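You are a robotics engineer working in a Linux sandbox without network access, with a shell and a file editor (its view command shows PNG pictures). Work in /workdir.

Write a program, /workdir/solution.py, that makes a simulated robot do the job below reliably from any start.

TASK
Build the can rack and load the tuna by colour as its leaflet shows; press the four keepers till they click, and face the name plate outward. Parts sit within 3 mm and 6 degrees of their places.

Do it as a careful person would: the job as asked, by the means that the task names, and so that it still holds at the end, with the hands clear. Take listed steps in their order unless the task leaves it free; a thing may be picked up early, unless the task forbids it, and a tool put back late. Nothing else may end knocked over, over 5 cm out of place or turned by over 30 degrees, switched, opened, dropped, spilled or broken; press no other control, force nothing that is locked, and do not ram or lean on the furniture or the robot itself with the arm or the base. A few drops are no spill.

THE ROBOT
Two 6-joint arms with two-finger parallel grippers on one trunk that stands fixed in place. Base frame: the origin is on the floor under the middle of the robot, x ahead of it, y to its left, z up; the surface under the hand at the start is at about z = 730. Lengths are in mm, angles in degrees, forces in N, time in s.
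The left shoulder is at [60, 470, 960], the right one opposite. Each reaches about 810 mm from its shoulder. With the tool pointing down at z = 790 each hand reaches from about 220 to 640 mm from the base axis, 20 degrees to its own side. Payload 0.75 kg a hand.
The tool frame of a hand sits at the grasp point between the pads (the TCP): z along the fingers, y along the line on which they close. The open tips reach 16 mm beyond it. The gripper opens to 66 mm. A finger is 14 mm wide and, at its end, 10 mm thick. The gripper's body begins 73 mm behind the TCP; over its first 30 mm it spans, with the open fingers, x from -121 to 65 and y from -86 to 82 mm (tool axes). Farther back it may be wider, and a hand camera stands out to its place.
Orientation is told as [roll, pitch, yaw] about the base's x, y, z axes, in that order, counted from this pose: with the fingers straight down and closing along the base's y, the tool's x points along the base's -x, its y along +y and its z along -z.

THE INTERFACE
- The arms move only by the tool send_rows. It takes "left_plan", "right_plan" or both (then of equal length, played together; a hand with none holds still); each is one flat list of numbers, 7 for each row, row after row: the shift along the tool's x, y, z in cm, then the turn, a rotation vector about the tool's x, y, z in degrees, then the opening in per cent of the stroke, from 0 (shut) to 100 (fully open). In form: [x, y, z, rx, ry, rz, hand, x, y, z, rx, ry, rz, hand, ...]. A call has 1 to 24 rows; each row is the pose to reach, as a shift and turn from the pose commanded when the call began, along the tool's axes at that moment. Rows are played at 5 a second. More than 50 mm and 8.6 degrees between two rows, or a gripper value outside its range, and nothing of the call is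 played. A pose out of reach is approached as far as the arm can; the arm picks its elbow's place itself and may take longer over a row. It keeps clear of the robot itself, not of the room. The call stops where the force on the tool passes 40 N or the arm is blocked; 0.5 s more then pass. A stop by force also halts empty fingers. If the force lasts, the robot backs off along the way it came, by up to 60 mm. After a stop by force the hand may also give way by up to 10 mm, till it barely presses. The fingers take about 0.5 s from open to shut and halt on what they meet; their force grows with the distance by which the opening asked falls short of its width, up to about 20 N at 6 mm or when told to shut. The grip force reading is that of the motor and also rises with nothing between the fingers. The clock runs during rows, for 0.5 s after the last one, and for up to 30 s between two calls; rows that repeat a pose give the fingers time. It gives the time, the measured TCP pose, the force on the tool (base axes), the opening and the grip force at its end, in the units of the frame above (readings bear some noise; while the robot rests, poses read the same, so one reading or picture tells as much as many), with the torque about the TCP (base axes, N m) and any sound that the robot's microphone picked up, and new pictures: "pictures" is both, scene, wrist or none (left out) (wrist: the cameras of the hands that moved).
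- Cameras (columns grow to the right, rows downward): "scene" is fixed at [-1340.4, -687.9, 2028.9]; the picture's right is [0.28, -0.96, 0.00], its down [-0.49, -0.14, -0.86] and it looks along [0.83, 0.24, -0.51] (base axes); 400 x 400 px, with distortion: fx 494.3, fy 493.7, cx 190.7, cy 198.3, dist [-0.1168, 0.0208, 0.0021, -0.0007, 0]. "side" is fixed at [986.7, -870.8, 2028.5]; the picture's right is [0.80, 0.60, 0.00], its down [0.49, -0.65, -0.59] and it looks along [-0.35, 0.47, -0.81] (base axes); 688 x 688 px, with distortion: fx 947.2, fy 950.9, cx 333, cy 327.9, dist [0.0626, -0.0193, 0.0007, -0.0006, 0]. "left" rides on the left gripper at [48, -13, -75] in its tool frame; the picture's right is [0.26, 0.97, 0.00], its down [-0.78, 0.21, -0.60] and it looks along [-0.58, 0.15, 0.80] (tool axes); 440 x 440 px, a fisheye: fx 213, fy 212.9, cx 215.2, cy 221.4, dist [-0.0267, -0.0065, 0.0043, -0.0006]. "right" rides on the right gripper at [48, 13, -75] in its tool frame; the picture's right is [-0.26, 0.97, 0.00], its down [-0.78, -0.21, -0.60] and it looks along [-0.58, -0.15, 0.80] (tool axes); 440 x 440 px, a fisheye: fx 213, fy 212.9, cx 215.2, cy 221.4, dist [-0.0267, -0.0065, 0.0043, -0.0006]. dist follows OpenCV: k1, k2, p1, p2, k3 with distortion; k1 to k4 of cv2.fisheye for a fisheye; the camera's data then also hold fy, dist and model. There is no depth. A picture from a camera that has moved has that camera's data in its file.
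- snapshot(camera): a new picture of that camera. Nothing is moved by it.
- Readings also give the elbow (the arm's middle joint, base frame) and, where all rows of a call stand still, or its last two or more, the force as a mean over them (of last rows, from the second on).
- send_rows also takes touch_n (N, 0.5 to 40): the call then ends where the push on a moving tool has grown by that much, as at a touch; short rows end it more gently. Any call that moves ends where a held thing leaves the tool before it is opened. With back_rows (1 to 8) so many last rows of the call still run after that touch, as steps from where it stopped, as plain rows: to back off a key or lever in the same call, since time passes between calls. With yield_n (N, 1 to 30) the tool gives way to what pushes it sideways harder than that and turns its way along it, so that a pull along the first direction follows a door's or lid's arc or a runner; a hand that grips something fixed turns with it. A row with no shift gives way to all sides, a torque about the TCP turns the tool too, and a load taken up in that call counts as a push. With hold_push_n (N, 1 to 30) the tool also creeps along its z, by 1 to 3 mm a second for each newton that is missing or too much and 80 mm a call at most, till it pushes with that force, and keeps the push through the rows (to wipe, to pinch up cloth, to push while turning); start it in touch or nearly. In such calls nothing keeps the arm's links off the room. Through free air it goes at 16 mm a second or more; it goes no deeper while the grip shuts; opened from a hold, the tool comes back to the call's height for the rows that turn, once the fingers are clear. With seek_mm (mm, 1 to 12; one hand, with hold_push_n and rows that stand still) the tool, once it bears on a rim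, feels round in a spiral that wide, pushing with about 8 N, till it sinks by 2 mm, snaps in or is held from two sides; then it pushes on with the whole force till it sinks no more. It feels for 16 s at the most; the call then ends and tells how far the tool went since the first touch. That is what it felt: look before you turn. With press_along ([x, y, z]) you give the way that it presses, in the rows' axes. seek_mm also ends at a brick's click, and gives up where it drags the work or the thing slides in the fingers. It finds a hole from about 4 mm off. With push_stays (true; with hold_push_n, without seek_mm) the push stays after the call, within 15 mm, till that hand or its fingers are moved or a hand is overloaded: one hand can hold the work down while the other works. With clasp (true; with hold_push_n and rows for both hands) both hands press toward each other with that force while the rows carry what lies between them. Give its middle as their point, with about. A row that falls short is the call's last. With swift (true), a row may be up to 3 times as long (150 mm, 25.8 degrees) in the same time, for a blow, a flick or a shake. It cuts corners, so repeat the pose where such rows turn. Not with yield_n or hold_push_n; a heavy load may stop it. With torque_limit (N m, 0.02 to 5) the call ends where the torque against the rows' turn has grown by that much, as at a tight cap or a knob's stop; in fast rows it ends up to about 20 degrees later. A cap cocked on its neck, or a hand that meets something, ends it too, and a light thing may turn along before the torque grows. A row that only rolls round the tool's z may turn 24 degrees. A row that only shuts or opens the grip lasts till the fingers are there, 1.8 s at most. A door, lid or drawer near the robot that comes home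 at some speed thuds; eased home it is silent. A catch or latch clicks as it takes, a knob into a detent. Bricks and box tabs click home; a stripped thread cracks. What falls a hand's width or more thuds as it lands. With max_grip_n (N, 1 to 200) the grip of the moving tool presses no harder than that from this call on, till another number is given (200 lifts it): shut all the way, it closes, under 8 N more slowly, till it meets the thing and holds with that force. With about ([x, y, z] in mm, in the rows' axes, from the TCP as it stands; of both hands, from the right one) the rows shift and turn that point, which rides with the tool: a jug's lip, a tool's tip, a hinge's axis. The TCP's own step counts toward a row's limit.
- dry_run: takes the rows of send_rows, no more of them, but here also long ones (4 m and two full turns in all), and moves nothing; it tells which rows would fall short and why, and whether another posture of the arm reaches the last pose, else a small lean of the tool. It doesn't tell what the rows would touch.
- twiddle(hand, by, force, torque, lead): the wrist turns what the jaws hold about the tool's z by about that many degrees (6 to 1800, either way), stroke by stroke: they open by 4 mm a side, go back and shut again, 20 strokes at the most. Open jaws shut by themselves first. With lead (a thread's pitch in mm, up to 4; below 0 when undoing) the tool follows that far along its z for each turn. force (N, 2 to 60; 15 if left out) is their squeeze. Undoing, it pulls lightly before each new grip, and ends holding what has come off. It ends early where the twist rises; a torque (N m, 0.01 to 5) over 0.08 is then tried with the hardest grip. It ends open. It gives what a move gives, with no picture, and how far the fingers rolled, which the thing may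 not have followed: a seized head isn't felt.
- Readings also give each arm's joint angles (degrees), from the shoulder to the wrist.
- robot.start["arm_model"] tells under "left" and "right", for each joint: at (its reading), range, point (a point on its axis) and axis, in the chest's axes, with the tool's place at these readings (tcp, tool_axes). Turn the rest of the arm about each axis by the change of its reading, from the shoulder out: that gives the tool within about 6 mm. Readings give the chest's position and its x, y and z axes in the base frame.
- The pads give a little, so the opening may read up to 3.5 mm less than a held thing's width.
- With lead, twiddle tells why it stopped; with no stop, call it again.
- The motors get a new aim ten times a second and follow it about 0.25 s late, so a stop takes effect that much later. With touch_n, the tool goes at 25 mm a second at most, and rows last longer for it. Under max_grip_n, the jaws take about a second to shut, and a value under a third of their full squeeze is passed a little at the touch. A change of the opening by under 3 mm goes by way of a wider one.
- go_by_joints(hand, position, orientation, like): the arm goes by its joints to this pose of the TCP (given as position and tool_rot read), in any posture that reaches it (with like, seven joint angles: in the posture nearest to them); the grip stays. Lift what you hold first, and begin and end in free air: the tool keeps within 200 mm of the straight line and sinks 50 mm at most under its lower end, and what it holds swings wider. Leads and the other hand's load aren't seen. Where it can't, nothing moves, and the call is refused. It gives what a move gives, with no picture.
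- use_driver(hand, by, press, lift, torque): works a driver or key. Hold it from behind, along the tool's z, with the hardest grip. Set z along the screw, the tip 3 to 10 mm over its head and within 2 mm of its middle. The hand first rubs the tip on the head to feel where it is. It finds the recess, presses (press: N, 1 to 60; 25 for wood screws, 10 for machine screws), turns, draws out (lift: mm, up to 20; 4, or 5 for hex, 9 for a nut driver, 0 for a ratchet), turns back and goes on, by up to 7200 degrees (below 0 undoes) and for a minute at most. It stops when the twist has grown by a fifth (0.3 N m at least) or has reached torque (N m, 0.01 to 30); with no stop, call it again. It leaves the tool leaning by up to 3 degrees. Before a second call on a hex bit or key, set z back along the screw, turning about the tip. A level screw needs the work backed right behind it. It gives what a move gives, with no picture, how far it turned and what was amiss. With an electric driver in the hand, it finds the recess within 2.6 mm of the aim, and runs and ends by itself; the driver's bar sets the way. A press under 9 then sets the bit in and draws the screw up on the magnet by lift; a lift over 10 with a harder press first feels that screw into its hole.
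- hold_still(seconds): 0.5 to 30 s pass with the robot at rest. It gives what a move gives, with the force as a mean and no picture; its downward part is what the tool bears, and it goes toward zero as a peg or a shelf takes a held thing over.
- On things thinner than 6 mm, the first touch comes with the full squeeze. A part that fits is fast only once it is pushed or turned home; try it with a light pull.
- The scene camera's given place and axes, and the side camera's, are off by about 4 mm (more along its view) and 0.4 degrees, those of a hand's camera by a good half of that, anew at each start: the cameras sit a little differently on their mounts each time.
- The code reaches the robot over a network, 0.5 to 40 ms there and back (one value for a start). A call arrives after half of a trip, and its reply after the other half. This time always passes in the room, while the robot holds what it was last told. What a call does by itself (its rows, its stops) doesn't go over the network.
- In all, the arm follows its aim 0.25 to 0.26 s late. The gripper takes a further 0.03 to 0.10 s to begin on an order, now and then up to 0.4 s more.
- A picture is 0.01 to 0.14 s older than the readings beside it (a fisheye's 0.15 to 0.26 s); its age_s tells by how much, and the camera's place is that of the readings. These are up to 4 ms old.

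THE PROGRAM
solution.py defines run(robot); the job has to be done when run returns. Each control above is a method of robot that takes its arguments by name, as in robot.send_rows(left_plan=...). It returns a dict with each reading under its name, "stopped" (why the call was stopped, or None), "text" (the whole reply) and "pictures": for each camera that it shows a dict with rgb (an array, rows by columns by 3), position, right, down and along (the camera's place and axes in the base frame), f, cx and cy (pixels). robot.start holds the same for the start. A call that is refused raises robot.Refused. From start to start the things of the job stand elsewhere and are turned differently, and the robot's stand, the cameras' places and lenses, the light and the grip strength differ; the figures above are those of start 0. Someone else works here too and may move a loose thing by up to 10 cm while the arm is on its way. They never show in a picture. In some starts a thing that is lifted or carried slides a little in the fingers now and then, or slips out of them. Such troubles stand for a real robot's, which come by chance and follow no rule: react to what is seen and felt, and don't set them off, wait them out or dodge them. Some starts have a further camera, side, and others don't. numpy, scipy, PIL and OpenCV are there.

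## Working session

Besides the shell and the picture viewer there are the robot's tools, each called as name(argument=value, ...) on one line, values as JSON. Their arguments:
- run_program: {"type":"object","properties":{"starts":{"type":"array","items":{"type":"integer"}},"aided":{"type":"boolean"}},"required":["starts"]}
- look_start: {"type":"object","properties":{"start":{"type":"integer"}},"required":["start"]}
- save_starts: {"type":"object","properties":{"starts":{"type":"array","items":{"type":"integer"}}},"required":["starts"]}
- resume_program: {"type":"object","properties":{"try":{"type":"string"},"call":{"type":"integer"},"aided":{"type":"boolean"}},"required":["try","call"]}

Start 0 reads:
time: 0.0
left_position: [350.6, 27.4, 986.9]
left_tool_rot: [1.1, 0.8, -0.3]
left_wrist_force: [0.2, -0.9, 0.1]
left_ft_torque: [0.01, 0.03, 0.03]
left_width: 65.9
left_grip_force: 0.0
left_joint angles: [56.7, 39.3, 0.0, 44.6, 0.1, 97.5, 56.3]
left_elbow: [188.1, 272.8, 1153.8]
right_position: [473.8, -369.4, 989.8]
right_tool_rot: [-0.3, 1.1, 0.2]
right_wrist_force: [0.9, 1.1, -0.6]
right_ft_torque: [0.01, 0.02, -0.01]
right_width: 65.9
right_grip_force: 0.0
right_joint angles: [13.7, 14.7, 0.0, 84.1, 0.0, 82.5, 13.5]
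right_elbow: [189.9, -438.7, 1235.2]
chest position: [-0.0, -0.0, 959.8]
chest axes: [[1.0, 0.0, 0.0], [0.0, 1.0, 0.0], [0.0, 0.0, 1.0]]
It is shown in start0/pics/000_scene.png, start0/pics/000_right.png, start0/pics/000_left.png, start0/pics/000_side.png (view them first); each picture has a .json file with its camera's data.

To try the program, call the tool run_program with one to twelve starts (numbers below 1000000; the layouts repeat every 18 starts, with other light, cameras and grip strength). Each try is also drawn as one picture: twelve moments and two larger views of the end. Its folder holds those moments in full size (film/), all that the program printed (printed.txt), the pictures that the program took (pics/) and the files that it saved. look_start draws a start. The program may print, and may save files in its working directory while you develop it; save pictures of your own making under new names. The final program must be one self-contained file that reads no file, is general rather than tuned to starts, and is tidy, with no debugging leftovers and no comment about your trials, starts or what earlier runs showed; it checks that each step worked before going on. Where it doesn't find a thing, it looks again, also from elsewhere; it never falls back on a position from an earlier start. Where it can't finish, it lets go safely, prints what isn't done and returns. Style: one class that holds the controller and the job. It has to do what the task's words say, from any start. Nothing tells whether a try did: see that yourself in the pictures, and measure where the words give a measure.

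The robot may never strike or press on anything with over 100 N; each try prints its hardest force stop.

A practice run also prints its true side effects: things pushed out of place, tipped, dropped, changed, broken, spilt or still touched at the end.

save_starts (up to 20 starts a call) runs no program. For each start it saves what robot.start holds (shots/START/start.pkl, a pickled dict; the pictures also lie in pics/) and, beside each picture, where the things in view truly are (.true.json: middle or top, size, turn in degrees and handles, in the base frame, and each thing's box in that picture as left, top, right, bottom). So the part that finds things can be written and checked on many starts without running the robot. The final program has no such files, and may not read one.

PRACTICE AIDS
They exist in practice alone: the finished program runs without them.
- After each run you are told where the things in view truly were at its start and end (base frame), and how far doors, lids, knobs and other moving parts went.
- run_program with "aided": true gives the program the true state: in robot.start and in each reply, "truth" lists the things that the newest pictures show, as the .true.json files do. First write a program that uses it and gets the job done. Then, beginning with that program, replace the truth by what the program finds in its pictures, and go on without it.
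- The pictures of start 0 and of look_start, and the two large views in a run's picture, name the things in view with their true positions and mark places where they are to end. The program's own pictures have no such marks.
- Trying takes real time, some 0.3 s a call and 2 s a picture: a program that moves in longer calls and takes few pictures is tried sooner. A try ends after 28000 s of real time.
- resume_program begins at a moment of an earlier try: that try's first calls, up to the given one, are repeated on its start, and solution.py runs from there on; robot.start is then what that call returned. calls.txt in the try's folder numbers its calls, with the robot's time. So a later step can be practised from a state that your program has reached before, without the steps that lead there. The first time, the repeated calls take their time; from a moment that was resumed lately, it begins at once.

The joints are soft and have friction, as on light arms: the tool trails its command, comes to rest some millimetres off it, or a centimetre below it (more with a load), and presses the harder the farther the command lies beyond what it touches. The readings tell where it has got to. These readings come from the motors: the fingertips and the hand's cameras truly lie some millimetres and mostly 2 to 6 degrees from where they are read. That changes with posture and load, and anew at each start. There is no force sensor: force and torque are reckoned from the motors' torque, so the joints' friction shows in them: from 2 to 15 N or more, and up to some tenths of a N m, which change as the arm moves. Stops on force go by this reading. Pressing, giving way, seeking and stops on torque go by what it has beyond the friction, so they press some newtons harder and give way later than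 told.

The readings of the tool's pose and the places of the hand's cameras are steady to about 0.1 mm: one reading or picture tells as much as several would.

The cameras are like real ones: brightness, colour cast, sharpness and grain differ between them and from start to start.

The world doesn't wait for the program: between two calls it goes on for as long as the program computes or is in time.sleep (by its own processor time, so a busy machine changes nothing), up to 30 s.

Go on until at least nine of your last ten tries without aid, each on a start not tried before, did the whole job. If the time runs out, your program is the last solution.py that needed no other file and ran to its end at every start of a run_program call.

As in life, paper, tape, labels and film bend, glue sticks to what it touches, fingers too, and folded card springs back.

```bash
cd /workdir; ls -laR . | head -50; nproc; free -g; python3 -V
```

```text
.:
total 16
drwxr-xr-x  4 agent agent 4096 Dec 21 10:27 .
drwxr-xr-x 22 root  root  4096 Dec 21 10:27 ..
drwxr-xr-x  2 agent agent 4096 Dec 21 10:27 pics
drwxr-xr-x  3 agent agent 4096 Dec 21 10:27 start0

./pics:
total 8
drwxr-xr-x 2 agent agent 4096 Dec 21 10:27 .
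drwxr-xr-x 4 agent agent 4096 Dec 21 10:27 ..

./start0:
total 12
drwxr-xr-x 3 agent agent 4096 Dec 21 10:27 .
drwxr-xr-x 4 agent agent 4096 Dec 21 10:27 ..
drwxr-xr-x 2 agent agent 4096 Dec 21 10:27 pics

./start0/pics:
total 1428
drwxr-xr-x 2 agent agent   4096 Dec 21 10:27 .
drwxr-xr-x 3 agent agent   4096 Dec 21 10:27 ..
-rw-r--r-- 1 agent agent    272 Jan  1  1970 000_left.json
-rw-r--r-- 1 agent agent 270515 Jan  1  1970 000_left.png
-rw-r--r-- 1 agent agent    277 Jan  1  1970 000_right.json
-rw-r--r-- 1 agent agent 270200 Jan  1  1970 000_right.png
-rw-r--r-- 1 agent agent    277 Jan  1  1970 000_scene.json
-rw-r--r-- 1 agent agent 229343 Jan  1  1970 000_scene.png
-rw-r--r-- 1 agent agent    275 Jan  1  1970 000_side.json
-rw-r--r-- 1 agent agent 662805 Jan  1  1970 000_side.png
2
               total        used        free      shared  buff/cache   available
Mem:               3           0           3           0           0           3
Swap:              0           0           0
Python 3.13.15
```

View /workdir/start0/pics/000_scene.png

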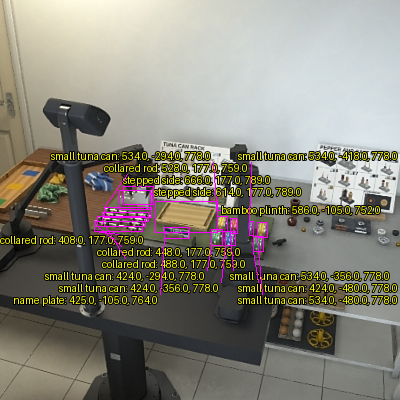

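View /workdir/start0/pics/000_side.png

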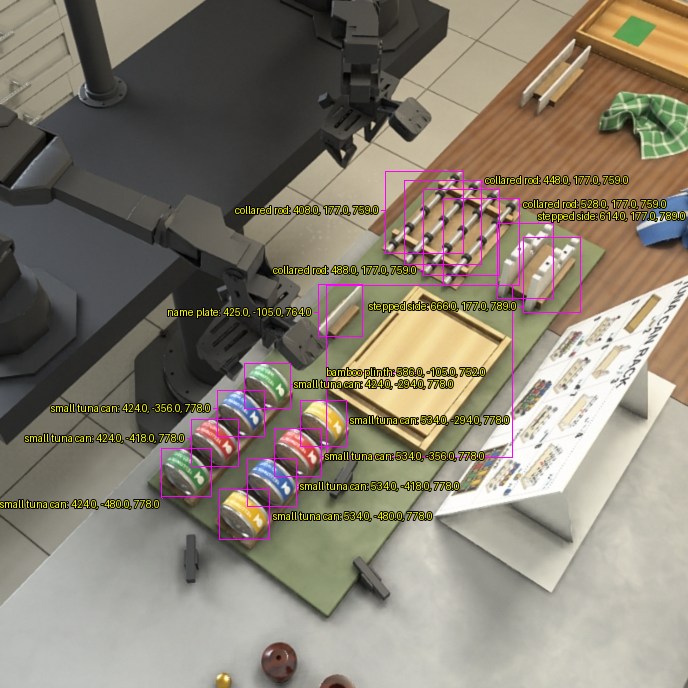

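View /workdir/start0/pics/000_left.png

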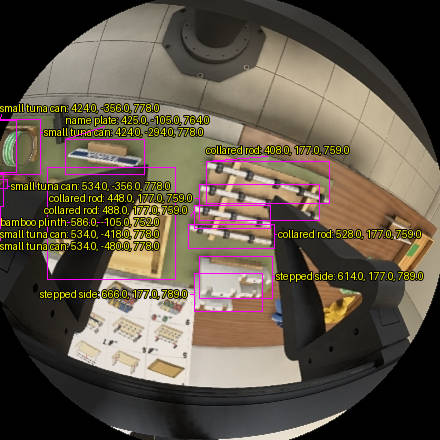

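View /workdir/start0/pics/000_right.png

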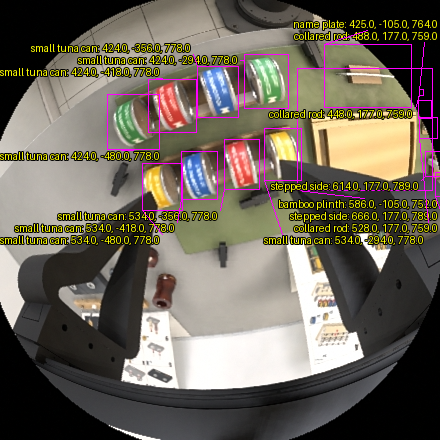

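save_starts(starts=[0,1,2,3,4,5,6,7,8,9,10,11,12,13,14,15,16,17])

```text
shots/0: start.pkl, pics/000_scene.true.json, pics/000_right.true.json, pics/000_left.true.json, pics/000_side.true.json
shots/1: start.pkl, pics/000_scene.true.json, pics/000_right.true.json, pics/000_left.true.json, pics/000_side.true.json
shots/2: start.pkl, pics/000_scene.true.json, pics/000_right.true.json, pics/000_left.true.json, pics/000_side.true.json
shots/3: start.pkl, pics/000_scene.true.json, pics/000_right.true.json, pics/000_left.true.json, pics/000_side.true.json
shots/4: start.pkl, pics/000_scene.true.json, pics/000_right.true.json, pics/000_left.true.json
shots/5: start.pkl, pics/000_scene.true.json, pics/000_right.true.json, pics/000_left.true.json, pics/000_side.true.json
shots/6: start.pkl, pics/000_scene.true.json, pics/000_right.true.json, pics/000_left.true.json
shots/7: start.pkl, pics/000_scene.true.json, pics/000_right.true.json, pics/000_left.true.json, pics/000_side.true.json
shots/8: start.pkl, pics/000_scene.true.json, pics/000_right.true.json, pics/000_left.true.json, pics/000_side.true.json
shots/9: start.pkl, pics/000_scene.true.json, pics/000_right.true.json, pics/000_left.true.json, pics/000_side.true.json
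shots/10: start.pkl, pics/000_scene.true.json, pics/000_right.true.json, pics/000_left.true.json, pics/000_side.true.json
shots/11: start.pkl, pics/000_scene.true.json, pics/000_right.true.json, pics/000_left.true.json, pics/000_side.true.json
shots/12: start.pkl, pics/000_scene.true.json, pics/000_right.true.json, pics/000_left.true.json, pics/000_side.true.json
shots/13: start.pkl, pics/000_scene.true.json, pics/000_right.true.json, pics/000_left.true.json, pics/000_side.true.json
shots/14: start.pkl, pics/000_scene.true.json, pics/000_right.true.json, pics/000_left.true.json, pics/000_side.true.json
shots/15: start.pkl, pics/000_scene.true.json, pics/000_right.true.json, pics/000_left.true.json, pics/000_side.true.json
shots/16: start.pkl, pics/000_scene.true.json, pics/000_right.true.json, pics/000_left.true.json, pics/000_side.true.json
shots/17: start.pkl, pics/000_scene.true.json, pics/000_right.true.json, pics/000_left.true.json, pics/000_side.true.json
```

```bash
cd /workdir; cat start0/pics/*.json; ls -R shots | head -40; python3 -c "import cv2,scipy,numpy;print(cv2.__version__,scipy.__version__,numpy.__version__)"; pip list 2>/dev/null
```

```text
{"position": [303.9, 13.9, 1063.2], "right": [-0.2506, 0.9678, 0.0218], "down": [0.7846, 0.1898, 0.5904], "along": [0.5672, 0.165, -0.8068], "f": 213.0, "cx": 215.2, "cy": 221.4, "fy": 212.9, "dist": [-0.0267, -0.0065, 0.0043, -0.0006], "model": "fisheye", "age_s": 0.181}{"position": [426.7, -355.8, 1064.9], "right": [0.2522, 0.9676, -0.0101], "down": [0.7874, -0.1991, 0.5834], "along": [0.5625, -0.1551, -0.8121], "f": 213.0, "cx": 215.2, "cy": 221.4, "fy": 212.9, "dist": [-0.0267, -0.0065, 0.0043, -0.0006], "model": "fisheye", "age_s": 0.218}{"position": [-1340.4, -687.9, 2028.9], "right": [0.2803, -0.9599, 0.0],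 "down": [-0.4856, -0.1418, -0.8626], "along": [0.828, 0.2417, -0.5059], "f": 494.3, "cx": 190.7, "cy": 198.3, "fy": 493.7, "dist": [-0.1168, 0.0208, 0.0021, -0.0007, 0], "model": "radial", "age_s": 0.027}{"position": [986.7, -870.8, 2028.5], "right": [0.8002, 0.5998, 0.0], "down": [0.4859, -0.6482, -0.5863], "along": [-0.3516, 0.4691, -0.8101], "f": 947.2, "cx": 333.0, "cy": 327.9, "fy": 950.9, "dist": [0.0626, -0.0193, 0.0007, -0.0006, 0], "model": "radial", "age_s": 0.021}shots:
0
1
10
11
12
13
14
15
16
17
2
3
4
5
6
7
8
9

shots/0:
pics
start.pkl

shots/0/pics:
000_left.json
000_left.png
000_left.true.json
000_right.json
000_right.png
000_right.true.json
000_scene.json
000_scene.png
000_scene.true.json
000_side.json
000_side.png
000_side.true.json

shots/1:
pics
4.12.0 1.16.1 2.3.5
```

```bash
cd /workdir; cat shots/0/pics/000_side.true.json; echo; python3 -c "
import pickle
d=pickle.load(open('shots/0/start.pkl','rb'))
for k,v in d.items():
    if k=='pictures': print(k,{a:list(b) for a,b in v.items()})
    else: print(k,v)
"; python3 -c "
import pkgutil
print([m.name for m in pkgutil.iter_modules() if not m.name.startswith('_')])"; which gcc g++ cc
```

```text
{"time_s": 0.0, "things": [{"name": "bamboo plinth", "centre": [586.0, -105.0, 752.0], "size": [256.0, 188.0, 20.0], "yaw": -90.0, "tilt": 0, "foot_top_z": [742.0, 762.0], "box": [326, 285, 512, 457]}, {"name": "stepped side", "centre": [614.0, 177.0, 789.0], "size": [12.0, 156.0, 87.0], "yaw": 180.0, "tilt": 0, "foot_top_z": [746.0, 833.0], "box": [497, 223, 553, 298]}, {"name": "stepped side", "centre": [666.0, 177.0, 789.0], "size": [12.0, 156.0, 87.0], "yaw": 180.0, "tilt": 0, "foot_top_z": [746.0, 833.0], "box": [523, 237, 580, 312]}, {"name": "collared rod", "centre": [408.0, 177.0, 759.0], "size": [240.0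, 18.0, 18.0], "yaw": -90.0, "tilt": 0, "foot_top_z": [750.0, 768.0], "box": [385, 171, 463, 253]}, {"name": "collared rod", "centre": [448.0, 177.0, 759.0], "size": [240.0, 18.0, 18.0], "yaw": -90.0, "tilt": 0, "foot_top_z": [750.0, 768.0], "box": [404, 180, 481, 264]}, {"name": "collared rod", "centre": [488.0, 177.0, 759.0], "size": [240.0, 18.0, 18.0], "yaw": -90.0, "tilt": 0, "foot_top_z": [750.0, 768.0], "box": [423, 189, 499, 275]}, {"name": "collared rod", "centre": [528.0, 177.0, 759.0], "size": [240.0, 18.0, 18.0], "yaw": -90.0, "tilt": 0, "foot_top_z": [750.0, 768.0], "box": [443, 198, 519, 285]}, {"name": "small tuna can", "centre": [424.0, -418.0, 778.0], "size": [65.0, 65.0, 33.0], "yaw": 180.0, "tilt": 90, "foot_top_z": [744.0, 813.0], "box": [191, 419, 238, 466]}, {"name": "small tuna can", "centre": [534.0, -356.0, 778.0], "size": [65.0, 65.0, 33.0], "yaw": 180.0, "tilt": 90, "foot_top_z": [744.0, 813.0], "box": [274, 428, 321, 476]}, {"name": "small tuna can", "centre": [424.0, -294.0, 778.0], "size": [65.0, 65.0, 33.0], "yaw": 180.0, "tilt": 90, "foot_top_z": [744.0, 813.0], "box": [244, 363, 290, 408]}, {"name": "small tuna can", "centre": [424.0, -480.0, 778.0], "size": [65.0, 65.0, 33.0], "yaw": 180.0, "tilt": 90, "foot_top_z": [744.0, 813.0], "box": [161, 448, 211, 496]}, {"name": "small tuna can", "centre": [534.0, -418.0, 778.0], "size": [65.0, 65.0, 33.0], "yaw": 180.0, "tilt": 90, "foot_top_z": [744.0, 813.0], "box": [247, 458, 296, 506]}, {"name": "small tuna can", "centre": [424.0, -356.0, 778.0], "size": [65.0, 65.0, 33.0], "yaw": 180.0, "tilt": 90, "foot_top_z": [744.0, 813.0], "box": [217, 390, 264, 436]}, {"name": "small tuna can", "centre": [534.0, -294.0, 778.0], "size": [65.0, 65.0, 33.0], "yaw": 180.0, "tilt": 90, "foot_top_z": [744.0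, 813.0], "box": [300, 400, 346, 446]}, {"name": "small tuna can", "centre": [534.0, -480.0, 778.0], "size": [65.0, 65.0, 33.0], "yaw": 180.0, "tilt": 90, "foot_top_z": [744.0, 813.0], "box": [219, 489, 269, 539]}, {"name": "name plate", "centre": [425.0, -105.0, 764.0], "size": [120.0, 3.0, 36.0], "yaw": -90.0, "tilt": 0, "foot_top_z": [746.0, 782.0], "box": [318, 284, 362, 336]}]}
stopped None
text time: 0.0
left_position: [350.6, 27.4, 986.9]
left_tool_rot: [1.1, 0.8, -0.3]
left_wrist_force: [0.2, -0.9, 0.1]
left_ft_torque: [0.01, 0.03, 0.03]
left_width: 65.9
left_grip_force: 0.0
left_joint angles: [56.7, 39.3, 0.0, 44.6, 0.1, 97.5, 56.3]
left_elbow: [188.1, 272.8, 1153.8]
right_position: [473.8, -369.4, 989.8]
right_tool_rot: [-0.3, 1.1, 0.2]
right_wrist_force: [0.9, 1.1, -0.6]
right_ft_torque: [0.01, 0.02, -0.01]
right_width: 65.9
right_grip_force: 0.0
right_joint angles: [13.7, 14.7, 0.0, 84.1, 0.0, 82.5, 13.5]
right_elbow: [189.9, -438.7, 1235.2]
chest position: [-0.0, -0.0, 959.8]
chest axes: [[1.0, 0.0, 0.0], [0.0, 1.0, 0.0], [0.0, 0.0, 1.0]]
time 0.0
left_position [350.6, 27.4, 986.9]
left_tool_rot [1.1, 0.8, -0.3]
left_wrist_force [0.2, -0.9, 0.1]
left_ft_torque [0.01, 0.03, 0.03]
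left_width 65.9
left_grip_force 0.0
left_joint angles [56.7, 39.3, 0.0, 44.6, 0.1, 97.5, 56.3]
left_elbow [188.1, 272.8, 1153.8]
right_position [473.8, -369.4, 989.8]
right_tool_rot [-0.3, 1.1, 0.2]
right_wrist_force [0.9, 1.1, -0.6]
right_ft_torque [0.01, 0.02, -0.01]
right_width 65.9
right_grip_force 0.0
right_joint angles [13.7, 14.7, 0.0, 84.1, 0.0, 82.5, 13.5]
right_elbow [189.9, -438.7, 1235.2]
chest position [-0.0, -0.0, 959.8]
chest axes [[1.0, 0.0, 0.0], [0.0, 1.0, 0.0], [0.0, 0.0, 1.0]]
pictures {'scene': ['position', 'right', 'down', 'along', 'f', 'cx', 'cy', 'fy', 'dist', 'model', 'age_s', 'rgb'], 'right': ['position', 'right', 'down', 'along', 'f', 'cx', 'cy', 'fy', 'dist', 'model', 'age_s', 'rgb'], 'left': ['position', 'right', 'down', 'along', 'f', 'cx', 'cy', 'fy', 'dist', 'model', 'age_s', 'rgb'], 'side': ['position', 'right', 'down', 'along', 'f', 'cx', 'cy', 'fy', 'dist', 'model', 'age_s', 'rgb']}
arm_model {'left': {'at': [56.66, 39.29, 0.0, 44.57, 0.14, 97.54, 56.3], 'range': [[-175.0, 175.0], [-104.0, 70.0], [0.0, 0.0], [2.0, 178.0], [-175.0, 175.0], [-105.0, 126.0], [-175.0, 175.0]], 'point': [[60.0, 470.0, -48.0], [60.0, 470.0, 0.0], [60.0, 470.0, 0.0], [189.7, 272.8, 194.5], [299.0, 106.7, 215.9], [353.7, 23.6, 226.6], [352.1, 25.6, 121.8]], 'axis': [[0.0, 0.0, -1.0], [0.8354, 0.5496, 0.0], [0.0, 0.0, 0.0], [0.8354, 0.5496, 0.0], [-0.5465, 0.8306, -0.107], [0.8356, 0.5494, -0.0024], [0.0154, -0.019, 0.9997]], 'slides': [False, False, False, False, False, False, False], 'tcp': [350.7, 27.4, 26.9], 'tool_axes': [[-0.9999, 0.0056, 0.0148], [0.0059, 0.9998, 0.0189], [-0.0146, 0.019, -0.9997]]}, 'right': {'at': [13.69, 14.69, 0.0, 84.05, -0.03, 82.49, 13.45], 'range': [[-175.0, 175.0], [-104.0, 70.0], [0.0, 0.0], [2.0, 178.0], [-175.0, 175.0], [-105.0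, 126.0], [-175.0, 175.0]], 'point': [[60.0, -470.0, -48.0], [60.0, -470.0, 0.0], [60.0, -470.0, 0.0], [189.9, -438.4, 275.1], [381.9, -391.6, 244.7], [478.0, -368.2, 229.5], [475.8, -368.8, 124.8]], 'axis': [[0.0, 0.0, 1.0], [-0.2367, 0.9716, 0.0], [0.0, 0.0, 0.0], [-0.2367, 0.9716, 0.0], [0.9603, 0.2339, -0.1519], [-0.2368, 0.9716, -0.0005], [-0.0207, -0.0056, -0.9998]], 'slides': [False, False, False, False, False, False, False], 'tcp': [473.9, -369.3, 29.8], 'tool_axes': [[-0.9998, -0.0033, 0.02], [-0.0035, 1.0, -0.0055], [-0.0199, -0.0056, -0.9998]]}}
['cv2', 'robot_link', 'abc', 'antigravity', 'argparse', 'ast', 'asyncio', 'base64', 'bdb', 'bisect', 'bz2', 'cProfile', 'calendar', 'cmd', 'code', 'codecs', 'codeop', 'collections', 'colorsys', 'compileall', 'concurrent', 'configparser', 'contextlib', 'contextvars', 'copy', 'copyreg', 'csv', 'ctypes', 'curses', 'dataclasses', 'datetime', 'dbm', 'decimal', 'difflib', 'dis', 'doctest', 'email', 'encodings', 'ensurepip', 'enum', 'filecmp', 'fileinput', 'fnmatch', 'fractions', 'ftplib', 'functools', 'genericpath', 'getopt', 'getpass', 'gettext', 'glob', 'graphlib', 'gzip', 'hashlib', 'heapq', 'hmac', 'html', 'http', 'idlelib', 'imaplib', 'importlib', 'inspect', 'io', 'ipaddress', 'json', 'keyword', 'linecache', 'locale', 'logging', 'lzma', 'mailbox', 'mimetypes', 'modulefinder', 'multiprocessing', 'netrc', 'ntpath', 'nturl2path', 'numbers', 'opcode', 'operator', 'optparse', 'os', 'pathlib', 'pdb', 'pickle', 'pickletools', 'pkgutil', 'platform', 'plistlib', 'poplib', 'posixpath', 'pprint', 'profile', 'pstats', 'pty', 'py_compile', 'pyclbr', 'pydoc', 'pydoc_data', 'queue', 'quopri', 'random', 're', 'reprlib', 'rlcompleter', 'runpy', 'sched', 'secrets', 'selectors', 'shelve', 'shlex', 'shutil', 'signal', 'site', 'smtplib', 'socket',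 'socketserver', 'sqlite3', 'sre_compile', 'sre_constants', 'sre_parse', 'ssl', 'stat', 'statistics', 'string', 'stringprep', 'struct', 'subprocess', 'symtable', 'sysconfig', 'tabnanny', 'tarfile', 'tempfile', 'test', 'textwrap', 'this', 'threading', 'timeit', 'tkinter', 'token', 'tokenize', 'tomllib', 'trace', 'traceback', 'tracemalloc', 'tty', 'turtle', 'turtledemo', 'types', 'typing', 'unittest', 'urllib', 'uuid', 'venv', 'warnings', 'wave', 'weakref', 'webbrowser', 'wsgiref', 'xml', 'xmlrpc', 'zipapp', 'zipfile', 'zipimport', 'zoneinfo', 'array', 'binascii', 'cmath', 'fcntl', 'grp', 'math', 'mmap', 'pyexpat', 'readline', 'resource', 'select', 'syslog', 'termios', 'unicodedata', 'xxlimited', 'xxlimited_35', 'xxsubtype', 'zlib', 'OpenGL', 'PIL', 'absl', 'etils', 'fsspec', 'glfw', 'importlib_resources', 'mujoco', 'numpy', 'scipy', 'typing_extensions', 'zipp']which: no gcc in (/usr/local/sbin:/usr/local/bin:/usr/sbin:/usr/bin:/sbin:/bin)
which: no g++ in (/usr/local/sbin:/usr/local/bin:/usr/sbin:/usr/bin:/sbin:/bin)
which: no cc in (/usr/local/sbin:/usr/local/bin:/usr/sbin:/usr/bin:/sbin:/bin)
```

```bash
cd /workdir; mkdir -p v; python3 -c "
import cv2
im=cv2.imread('shots/0/pics/000_side.png')
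cv2.imwrite('v/a.png',cv2.resize(im[150:630,130:688],None,fx=2.5,fy=2.5,interpolation=cv2.INTER_CUBIC))
"
```

```text
(no output)
```

View /workdir/v/a.png

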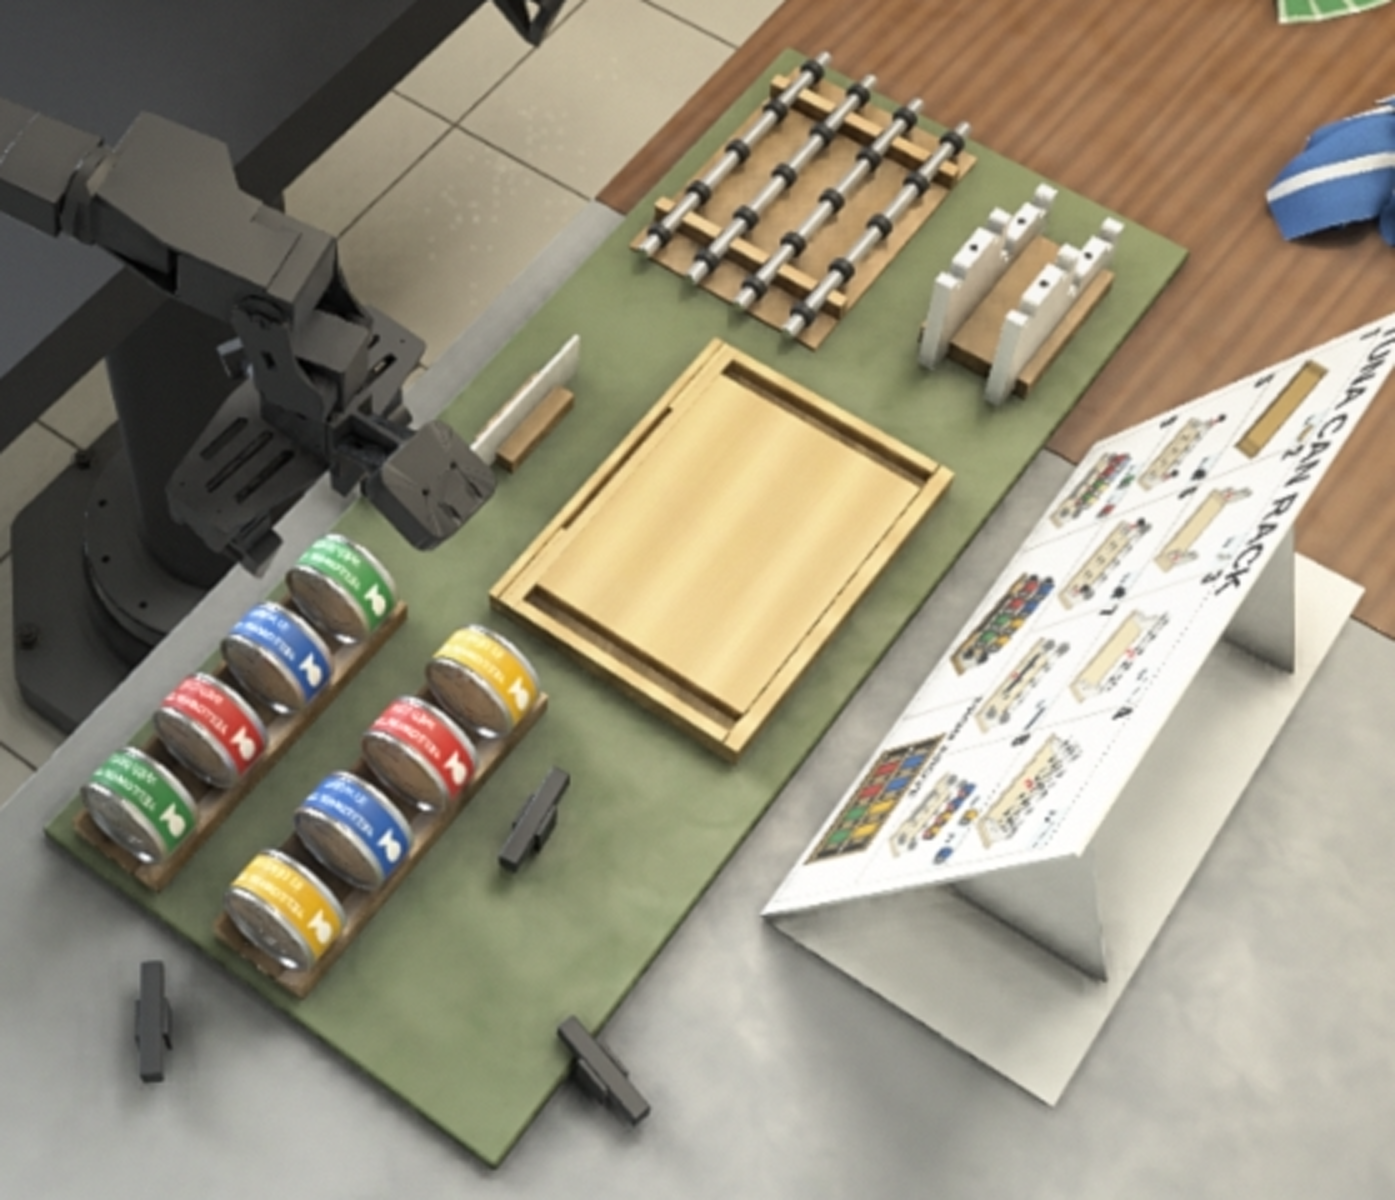

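```bash
cd /workdir; python3 -c "
import json,pickle,glob
for s in range(18):
    th={}
    for f in glob.glob(f'shots/{s}/pics/*.true.json'):
        for t in json.load(open(f))['things']:
            th[(t['name'],tuple(t['centre']))]=t
    d=pickle.load(open(f'shots/{s}/start.pkl','rb'))
    print('START',s,d['left_position'],d['right_position'],d['chest position'],[(k,v['rgb'].shape[0],v['f']) for k,v in d['pictures'].items()])
    last=None
    for k in sorted(th):
        t=th[k]
        if t['name']!=last: print('\n   ',t['name'],t['size'],end=' ')
        last=t['name']
        print([int(x) for x in t['centre']],t['yaw'],end='; ')
    print()
"
python3 -c "
import cv2,numpy as np,os
ims=[]
for s in range(18):
    f=f'shots/{s}/pics/000_side.png'
    if not os.path.exists(f): f=f'shots/{s}/pics/000_scene.png'
    im=cv2.resize(cv2.imread(f),(620,620))
    cv2.putText(im,str(s),(10,30),0,1,(0,0,255),2)
    ims.append(im)
for k in range(3):
    cv2.imwrite(f'v/m{k}.png',np.vstack([np.hstack(ims[k*6+r*3:k*6+r*3+3]) for r in range(2)]))
"
```

```text
START 0 [350.6, 27.4, 986.9] [473.8, -369.4, 989.8] [-0.0, -0.0, 959.8] [('scene', 400, 494.3), ('right', 440, 213.0), ('left', 440, 213.0), ('side', 688, 947.2)]

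    bamboo plinth [256.0, 188.0, 20.0] [586, -105, 752] -90.0; 
    collared rod [240.0, 18.0, 18.0] [408, 177, 759] -90.0; [448, 177, 759] -90.0; [488, 177, 759] -90.0; [528, 177, 759] -90.0; 
    name plate [120.0, 3.0, 36.0] [425, -105, 764] -90.0; 
    small tuna can [65.0, 65.0, 33.0] [424, -480, 778] 180.0; [424, -418, 778] 180.0; [424, -356, 778] 180.0; [424, -294, 778] 180.0; [534, -480, 778] 180.0; [534, -418, 778] 180.0; [534, -356, 778] 180.0; [534, -294, 778] 180.0; 
    stepped side [12.0, 156.0, 87.0] [614, 177, 789] 180.0; [666, 177, 789] 180.0; 
START 1 [345.5, 72.9, 1013.2] [417.7, -341.5, 1006.5] [0.1, -0.1, 959.8] [('scene', 400, 222.8), ('right', 440, 213.0), ('left', 440, 213.0), ('side', 688, 947.2)]

    bamboo plinth [256.0, 188.0, 20.0] [486, -5, 752] -90.0; 
    collared rod [240.0, 18.0, 18.0] [308, 277, 759] -90.0; [348, 277, 759] -90.0; [388, 277, 759] -90.0; [428, 277, 759] -90.0; 
    name plate [120.0, 3.0, 36.0] [325, -5, 764] -90.0; 
    small tuna can [65.0, 65.0, 33.0] [324, -380, 778] 180.0; [324, -318, 778] 180.0; [324, -256, 778] 180.0; [324, -194, 778] 180.0; [434, -380, 778] 180.0; [434, -318, 778] 180.0; [434, -256, 778] 180.0; [434, -194, 778] 180.0; 
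    stepped side [12.0, 156.0, 87.0] [514, 277, 789] 180.0; [566, 277, 789] 180.0; 
START 2 [351.7, 2.1, 953.1] [368.5, -410.1, 1069.0] [0.1, -0.1, 960.2] [('scene', 400, 474.6), ('right', 440, 213.0), ('left', 440, 213.0), ('side', 688, 947.2)]

    bamboo plinth [256.0, 188.0, 20.0] [536, -105, 752] -90.0; 
    collared rod [240.0, 18.0, 18.0] [358, 177, 759] -90.0; [398, 177, 759] -90.0; [438, 177, 759] -90.0; [478, 177, 759] -90.0; 
    name plate [120.0, 3.0, 36.0] [375, -105, 764] -90.0; 
    small tuna can [65.0, 65.0, 33.0] [374, -480, 778] 180.0; [374, -418, 778] 180.0; [374, -356, 778] 180.0; [374, -294, 778] 180.0; [484, -480, 778] 180.0; [484, -418, 778] 180.0; [484, -356, 778] 180.0; [484, -294, 778] 180.0; 
    stepped side [12.0, 156.0, 87.0] [564, 177, 789] 180.0; [616, 177, 789] 180.0; 
START 3 [344.8, 74.0, 1015.3] [316.5, -158.2, 1040.8] [0.1, 0.1, 960.0] [('scene', 400, 494.3), ('right', 440, 213.0), ('left', 440, 213.0), ('side', 688, 947.2)]

    bamboo plinth [256.0, 188.0, 20.0] [500, 6, 752] 95.0; 
    collared rod [240.0, 18.0, 18.0] [304, 303, 759] -90.0; [344, 302, 759] -90.0; [384, 302, 759] -90.0; [424, 302, 759] -90.0; 
    name plate [120.0, 3.0, 36.0] [319, 20, 764] -90.0; 
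    small tuna can [65.0, 65.0, 33.0] [314, -355, 778] 180.0; [315, -293, 778] 180.0; [315, -231, 778] 180.0; [316, -169, 778] 180.0; [424, -355, 778] 180.0; [425, -293, 778] 180.0; [425, -231, 778] 180.0; [426, -169, 778] 180.0; 
    stepped side [12.0, 156.0, 87.0] [510, 301, 789] 180.0; [562, 300, 789] 180.0; 
START 4 [349.1, 47.5, 985.6] [438.0, -400.2, 1057.0] [-0.1, 0.1, 960.0] [('scene', 400, 494.3), ('right', 440, 213.0), ('left', 440, 213.0)]

    bamboo plinth [256.0, 188.0, 20.0] [586, -55, 752] -90.0; 
    collared rod [240.0, 18.0, 18.0] [408, 227, 759] -90.0; [448, 227, 759] -90.0; [488, 227, 759] -90.0; [528, 227, 759] -90.0; 
    name plate [120.0, 3.0, 36.0] [425, -55, 764] -90.0; 
    small tuna can [65.0, 65.0, 33.0] [424, -430, 778] 180.0; [424, -368, 778] 180.0; [424, -306, 778] 180.0; [424, -244, 778] 180.0; [534, -430, 778] 180.0; [534, -368, 778] 180.0; [534, -306, 778] 180.0; [534, -244, 778] 180.0; 
    stepped side [12.0, 156.0, 87.0] [614, 227, 789] 180.0; [666, 227, 789] 180.0; 
START 5 [351.4, -2.3, 952.6] [381.6, -319.0, 986.6] [-0.1, -0.2, 959.9] [('scene', 400, 494.3), ('right', 440, 213.0), ('left', 440, 213.0), ('side', 688, 947.2)]

    bamboo plinth [256.0, 188.0, 20.0] [536, -55, 752] -90.0; 
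    collared rod [240.0, 18.0, 18.0] [358, 227, 759] -90.0; [398, 227, 759] -90.0; [438, 227, 759] -90.0; [478, 227, 759] -90.0; 
    name plate [120.0, 3.0, 36.0] [375, -55, 764] -90.0; 
    small tuna can [65.0, 65.0, 33.0] [374, -430, 778] 180.0; [374, -368, 778] 180.0; [374, -306, 778] 180.0; [374, -244, 778] 180.0; [484, -430, 778] 180.0; [484, -368, 778] 180.0; [484, -306, 778] 180.0; [484, -244, 778] 180.0; 
    stepped side [12.0, 156.0, 87.0] [564, 227, 789] 180.0; [616, 227, 789] 180.0; 
START 6 [346.7, 66.3, 1022.1] [335.6, -249.4, 1066.8] [0.1, -0.0, 960.1] [('scene', 400, 228.9), ('right', 440, 213.0), ('left', 440, 213.0)]

    bamboo plinth [256.0, 188.0, 20.0] [526, -2, 752] -91.0; 
    collared rod [240.0, 18.0, 18.0] [353, 283, 759] -91.0; [393, 282, 759] -91.0; [433, 281, 759] -91.0; [473, 281, 759] -91.0; 
    name plate [120.0, 3.0, 36.0] [365, 1, 764] -91.0; 
    small tuna can [65.0, 65.0, 33.0] [357, -374, 778] 179.0; [358, -312, 778] 179.0; [359, -250, 778] 179.0; [360, -188, 778] 179.0; [467, -376, 778] 179.0; [468, -314, 778] 179.0; [469, -252, 778] 179.0; [470, -190, 778] 179.0; 
    stepped side [12.0, 156.0, 87.0] [559, 279, 789] 179.0; [611, 278, 789] 179.0; 
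START 7 [349.6, 44.3, 953.5] [439.7, -346.8, 1048.9] [0.0, -0.1, 960.1] [('scene', 400, 494.3), ('right', 440, 213.0), ('left', 440, 213.0), ('side', 688, 947.2)]

    bamboo plinth [256.0, 188.0, 20.0] [536, -55, 752] -90.0; 
    collared rod [240.0, 18.0, 18.0] [358, 227, 759] -90.0; [398, 227, 759] -90.0; [438, 227, 759] -90.0; [478, 227, 759] -90.0; 
    name plate [120.0, 3.0, 36.0] [375, -55, 764] -90.0; 
    small tuna can [65.0, 65.0, 33.0] [374, -430, 778] 180.0; [374, -368, 778] 180.0; [374, -306, 778] 180.0; [374, -244, 778] 180.0; [484, -430, 778] 180.0; [484, -368, 778] 180.0; [484, -306, 778] 180.0; [484, -244, 778] 180.0; 
    stepped side [12.0, 156.0, 87.0] [564, 227, 789] 180.0; [616, 227, 789] 180.0; 
START 8 [350.0, 43.2, 993.7] [423.1, -356.8, 1008.6] [0.2, 0.1, 960.0] [('scene', 400, 494.3), ('right', 440, 213.0), ('left', 440, 213.0), ('side', 688, 947.2)]

    bamboo plinth [256.0, 188.0, 20.0] [536, -105, 752] -90.0; 
    collared rod [240.0, 18.0, 18.0] [358, 177, 759] -90.0; [398, 177, 759] -90.0; [438, 177, 759] -90.0; [478, 177, 759] -90.0; 
    name plate [120.0, 3.0, 36.0] [375, -105, 764] -90.0; 
    small tuna can [65.0, 65.0, 33.0] [374, -480, 778] 180.0; [374, -418, 778] 180.0; [374, -356, 778] 180.0; [374, -294, 778] 180.0; [484, -480, 778] 180.0; [484, -418, 778] 180.0; [484, -356, 778] 180.0; [484, -294, 778] 180.0; 
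    stepped side [12.0, 156.0, 87.0] [564, 177, 789] 180.0; [616, 177, 789] 180.0; 
START 9 [351.1, 29.5, 1004.5] [382.7, -347.5, 1060.8] [-0.1, 0.0, 959.9] [('scene', 400, 232.7), ('right', 440, 213.0), ('left', 440, 213.0), ('side', 688, 947.2)]

    bamboo plinth [256.0, 188.0, 20.0] [531, -100, 752] -89.0; 
    collared rod [240.0, 18.0, 18.0] [348, 179, 759] -89.0; [388, 179, 759] -89.0; [428, 180, 759] -89.0; [468, 181, 759] -89.0; 
    name plate [120.0, 3.0, 36.0] [370, -103, 764] -89.0; 
    small tuna can [65.0, 65.0, 33.0] [372, -292, 778] -179.0; [373, -354, 778] -179.0; [374, -416, 778] -179.0; [375, -478, 778] -179.0; [482, -290, 778] -179.0; [483, -352, 778] -179.0; [484, -414, 778] -179.0; [485, -476, 778] -179.0; 
    stepped side [12.0, 156.0, 87.0] [554, 182, 789] -179.0; [606, 183, 789] -179.0; 
START 10 [280.6, 72.1, 1081.1] [300.7, -186.3, 1076.8] [-0.1, 0.0, 960.2] [('scene', 400, 494.3), ('right', 440, 213.0), ('left', 440, 213.0), ('side', 688, 884.0)]

    bamboo plinth [256.0, 188.0, 20.0] [486, 45, 752] -90.0; 
    collared rod [240.0, 18.0, 18.0] [308, 327, 759] -90.0; [348, 327, 759] -90.0; [388, 327, 759] -90.0; [428, 327, 759] -90.0; 
    name plate [120.0, 3.0, 36.0] [325, 45, 764] -90.0; 
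    small tuna can [65.0, 65.0, 33.0] [324, -330, 778] 180.0; [324, -268, 778] 180.0; [324, -206, 778] 180.0; [324, -144, 778] 180.0; [434, -330, 778] 180.0; [434, -268, 778] 180.0; [434, -206, 778] 180.0; [434, -144, 778] 180.0; 
    stepped side [12.0, 156.0, 87.0] [514, 327, 789] 180.0; [566, 327, 789] 180.0; 
START 11 [345.6, 72.7, 1009.3] [362.5, -207.4, 1024.0] [0.0, 0.1, 960.2] [('scene', 400, 494.3), ('right', 440, 213.0), ('left', 440, 213.0), ('side', 688, 947.2)]

    bamboo plinth [256.0, 188.0, 20.0] [482, 10, 752] -90.0; 
    collared rod [240.0, 18.0, 18.0] [306, 293, 759] -90.0; [346, 292, 759] -90.0; [386, 292, 759] -90.0; [426, 292, 759] -90.0; 
    name plate [120.0, 3.0, 36.0] [321, 11, 764] -90.0; 
    small tuna can [65.0, 65.0, 33.0] [317, -364, 778] 180.0; [318, -302, 778] 180.0; [318, -240, 778] 180.0; [319, -178, 778] 180.0; [427, -365, 778] 180.0; [428, -303, 778] 180.0; [428, -241, 778] 180.0; [429, -179, 778] 180.0; 
    stepped side [12.0, 156.0, 87.0] [512, 291, 789] 180.0; [564, 291, 789] 180.0; 
START 12 [345.1, 74.1, 1035.9] [349.1, -229.2, 1000.7] [0.0, -0.0, 960.1] [('scene', 400, 494.3), ('right', 440, 213.0), ('left', 440, 213.0), ('side', 688, 947.2)]

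    bamboo plinth [256.0, 188.0, 20.0] [578, -58, 752] -90.0; 
    collared rod [240.0, 18.0, 18.0] [401, 224, 759] -90.0; [441, 224, 759] -90.0; [481, 224, 759] -90.0; [521, 224, 759] -90.0; 
    name plate [120.0, 3.0, 36.0] [417, -58, 764] -90.0; 
    small tuna can [65.0, 65.0, 33.0] [415, -433, 778] 180.0; [415, -371, 778] 180.0; [415, -309, 778] 180.0; [415, -247, 778] 180.0; [525, -433, 778] 180.0; [525, -371, 778] 180.0; [525, -309, 778] 180.0; [525, -247, 778] 180.0; 
    stepped side [12.0, 156.0, 87.0] [607, 224, 789] 180.0; [659, 224, 789] 180.0; 
START 13 [286.8, 38.6, 1053.2] [351.2, -364.9, 1028.4] [0.2, 0.0, 960.0] [('scene', 400, 494.3), ('right', 440, 213.0), ('left', 440, 213.0), ('side', 688, 865.6)]

    bamboo plinth [256.0, 188.0, 20.0] [536, -105, 752] -90.0; 
    collared rod [240.0, 18.0, 18.0] [358, 177, 759] -90.0; [398, 177, 759] -90.0; [438, 177, 759] -90.0; [478, 177, 759] -90.0; 
    name plate [120.0, 3.0, 36.0] [375, -105, 764] -90.0; 
    small tuna can [65.0, 65.0, 33.0] [374, -480, 778] 180.0; [374, -418, 778] 180.0; [374, -356, 778] 180.0; [374, -294, 778] 180.0; [484, -480, 778] 180.0; [484, -418, 778] 180.0; [484, -356, 778] 180.0; [484, -294, 778] 180.0; 
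    stepped side [12.0, 156.0, 87.0] [564, 177, 789] 180.0; [616, 177, 789] 180.0; 
START 14 [340.3, 95.6, 978.8] [300.3, -186.7, 1083.8] [0.1, -0.0, 960.1] [('scene', 400, 217.5), ('right', 440, 213.0), ('left', 440, 213.0), ('side', 688, 869.6)]

    bamboo plinth [256.0, 188.0, 20.0] [484, 51, 752] -90.0; 
    collared rod [240.0, 18.0, 18.0] [305, 333, 759] -90.0; [345, 333, 759] -90.0; [385, 333, 759] -90.0; [425, 333, 759] -90.0; 
    name plate [120.0, 3.0, 36.0] [323, 51, 764] -90.0; 
    small tuna can [65.0, 65.0, 33.0] [322, -262, 778] -180.0; [322, -200, 778] -180.0; [322, -138, 778] -180.0; [323, -324, 778] -180.0; [432, -262, 778] -180.0; [432, -200, 778] -180.0; [432, -138, 778] -180.0; [433, -324, 778] -180.0; 
    stepped side [12.0, 156.0, 87.0] [511, 333, 789] -180.0; [563, 334, 789] -180.0; 
START 15 [272.4, 99.1, 1058.8] [351.8, -225.3, 1018.9] [-0.2, -0.1, 960.1] [('scene', 400, 494.3), ('right', 440, 213.0), ('left', 440, 213.0), ('side', 688, 947.2)]

    bamboo plinth [256.0, 188.0, 20.0] [486, 45, 752] -90.0; 
    collared rod [240.0, 18.0, 18.0] [308, 327, 759] -90.0; [348, 327, 759] -90.0; [388, 327, 759] -90.0; [428, 327, 759] -90.0; 
    name plate [120.0, 3.0, 36.0] [325, 45, 764] -90.0; 
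    small tuna can [65.0, 65.0, 33.0] [324, -330, 778] -180.0; [324, -268, 778] -180.0; [324, -206, 778] -180.0; [324, -144, 778] -180.0; [434, -330, 778] -180.0; [434, -268, 778] -180.0; [434, -206, 778] -180.0; [434, -144, 778] -180.0; 
    stepped side [12.0, 156.0, 87.0] [514, 327, 789] -180.0; [566, 327, 789] -180.0; 
START 16 [347.5, 65.3, 1019.3] [418.3, -347.1, 993.3] [0.1, -0.0, 960.0] [('scene', 400, 470.2), ('right', 440, 213.0), ('left', 440, 213.0), ('side', 688, 947.2)]

    bamboo plinth [256.0, 188.0, 20.0] [579, -45, 752] -91.0; 
    collared rod [240.0, 18.0, 18.0] [407, 241, 759] -91.0; [447, 240, 759] -91.0; [487, 239, 759] -91.0; [527, 238, 759] -91.0; 
    name plate [120.0, 3.0, 36.0] [418, -42, 764] -91.0; 
    small tuna can [65.0, 65.0, 33.0] [409, -417, 778] 179.0; [410, -355, 778] 179.0; [411, -293, 778] 179.0; [413, -231, 778] 179.0; [519, -419, 778] 179.0; [520, -357, 778] 179.0; [521, -295, 778] 179.0; [523, -233, 778] 179.0; 
    stepped side [12.0, 156.0, 87.0] [613, 236, 789] 179.0; [665, 235, 789] 179.0; 
START 17 [352.1, 6.8, 952.9] [375.5, -303.1, 1071.0] [-0.0, -0.1, 959.9] [('scene', 400, 486.9), ('right', 440, 213.0), ('left', 440, 213.0), ('side', 688, 947.2)]

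    bamboo plinth [256.0, 188.0, 20.0] [536, -105, 752] -90.0; 
    collared rod [240.0, 18.0, 18.0] [358, 177, 759] -90.0; [398, 177, 759] -90.0; [438, 177, 759] -90.0; [478, 177, 759] -90.0; 
    name plate [120.0, 3.0, 36.0] [375, -105, 764] -90.0; 
    small tuna can [65.0, 65.0, 33.0] [374, -480, 778] 180.0; [374, -418, 778] 180.0; [374, -356, 778] 180.0; [374, -294, 778] 180.0; [484, -480, 778] 180.0; [484, -418, 778] 180.0; [484, -356, 778] 180.0; [484, -294, 778] 180.0; 
    stepped side [12.0, 156.0, 87.0] [564, 177, 789] 180.0; [616, 177, 789] 180.0; 
```

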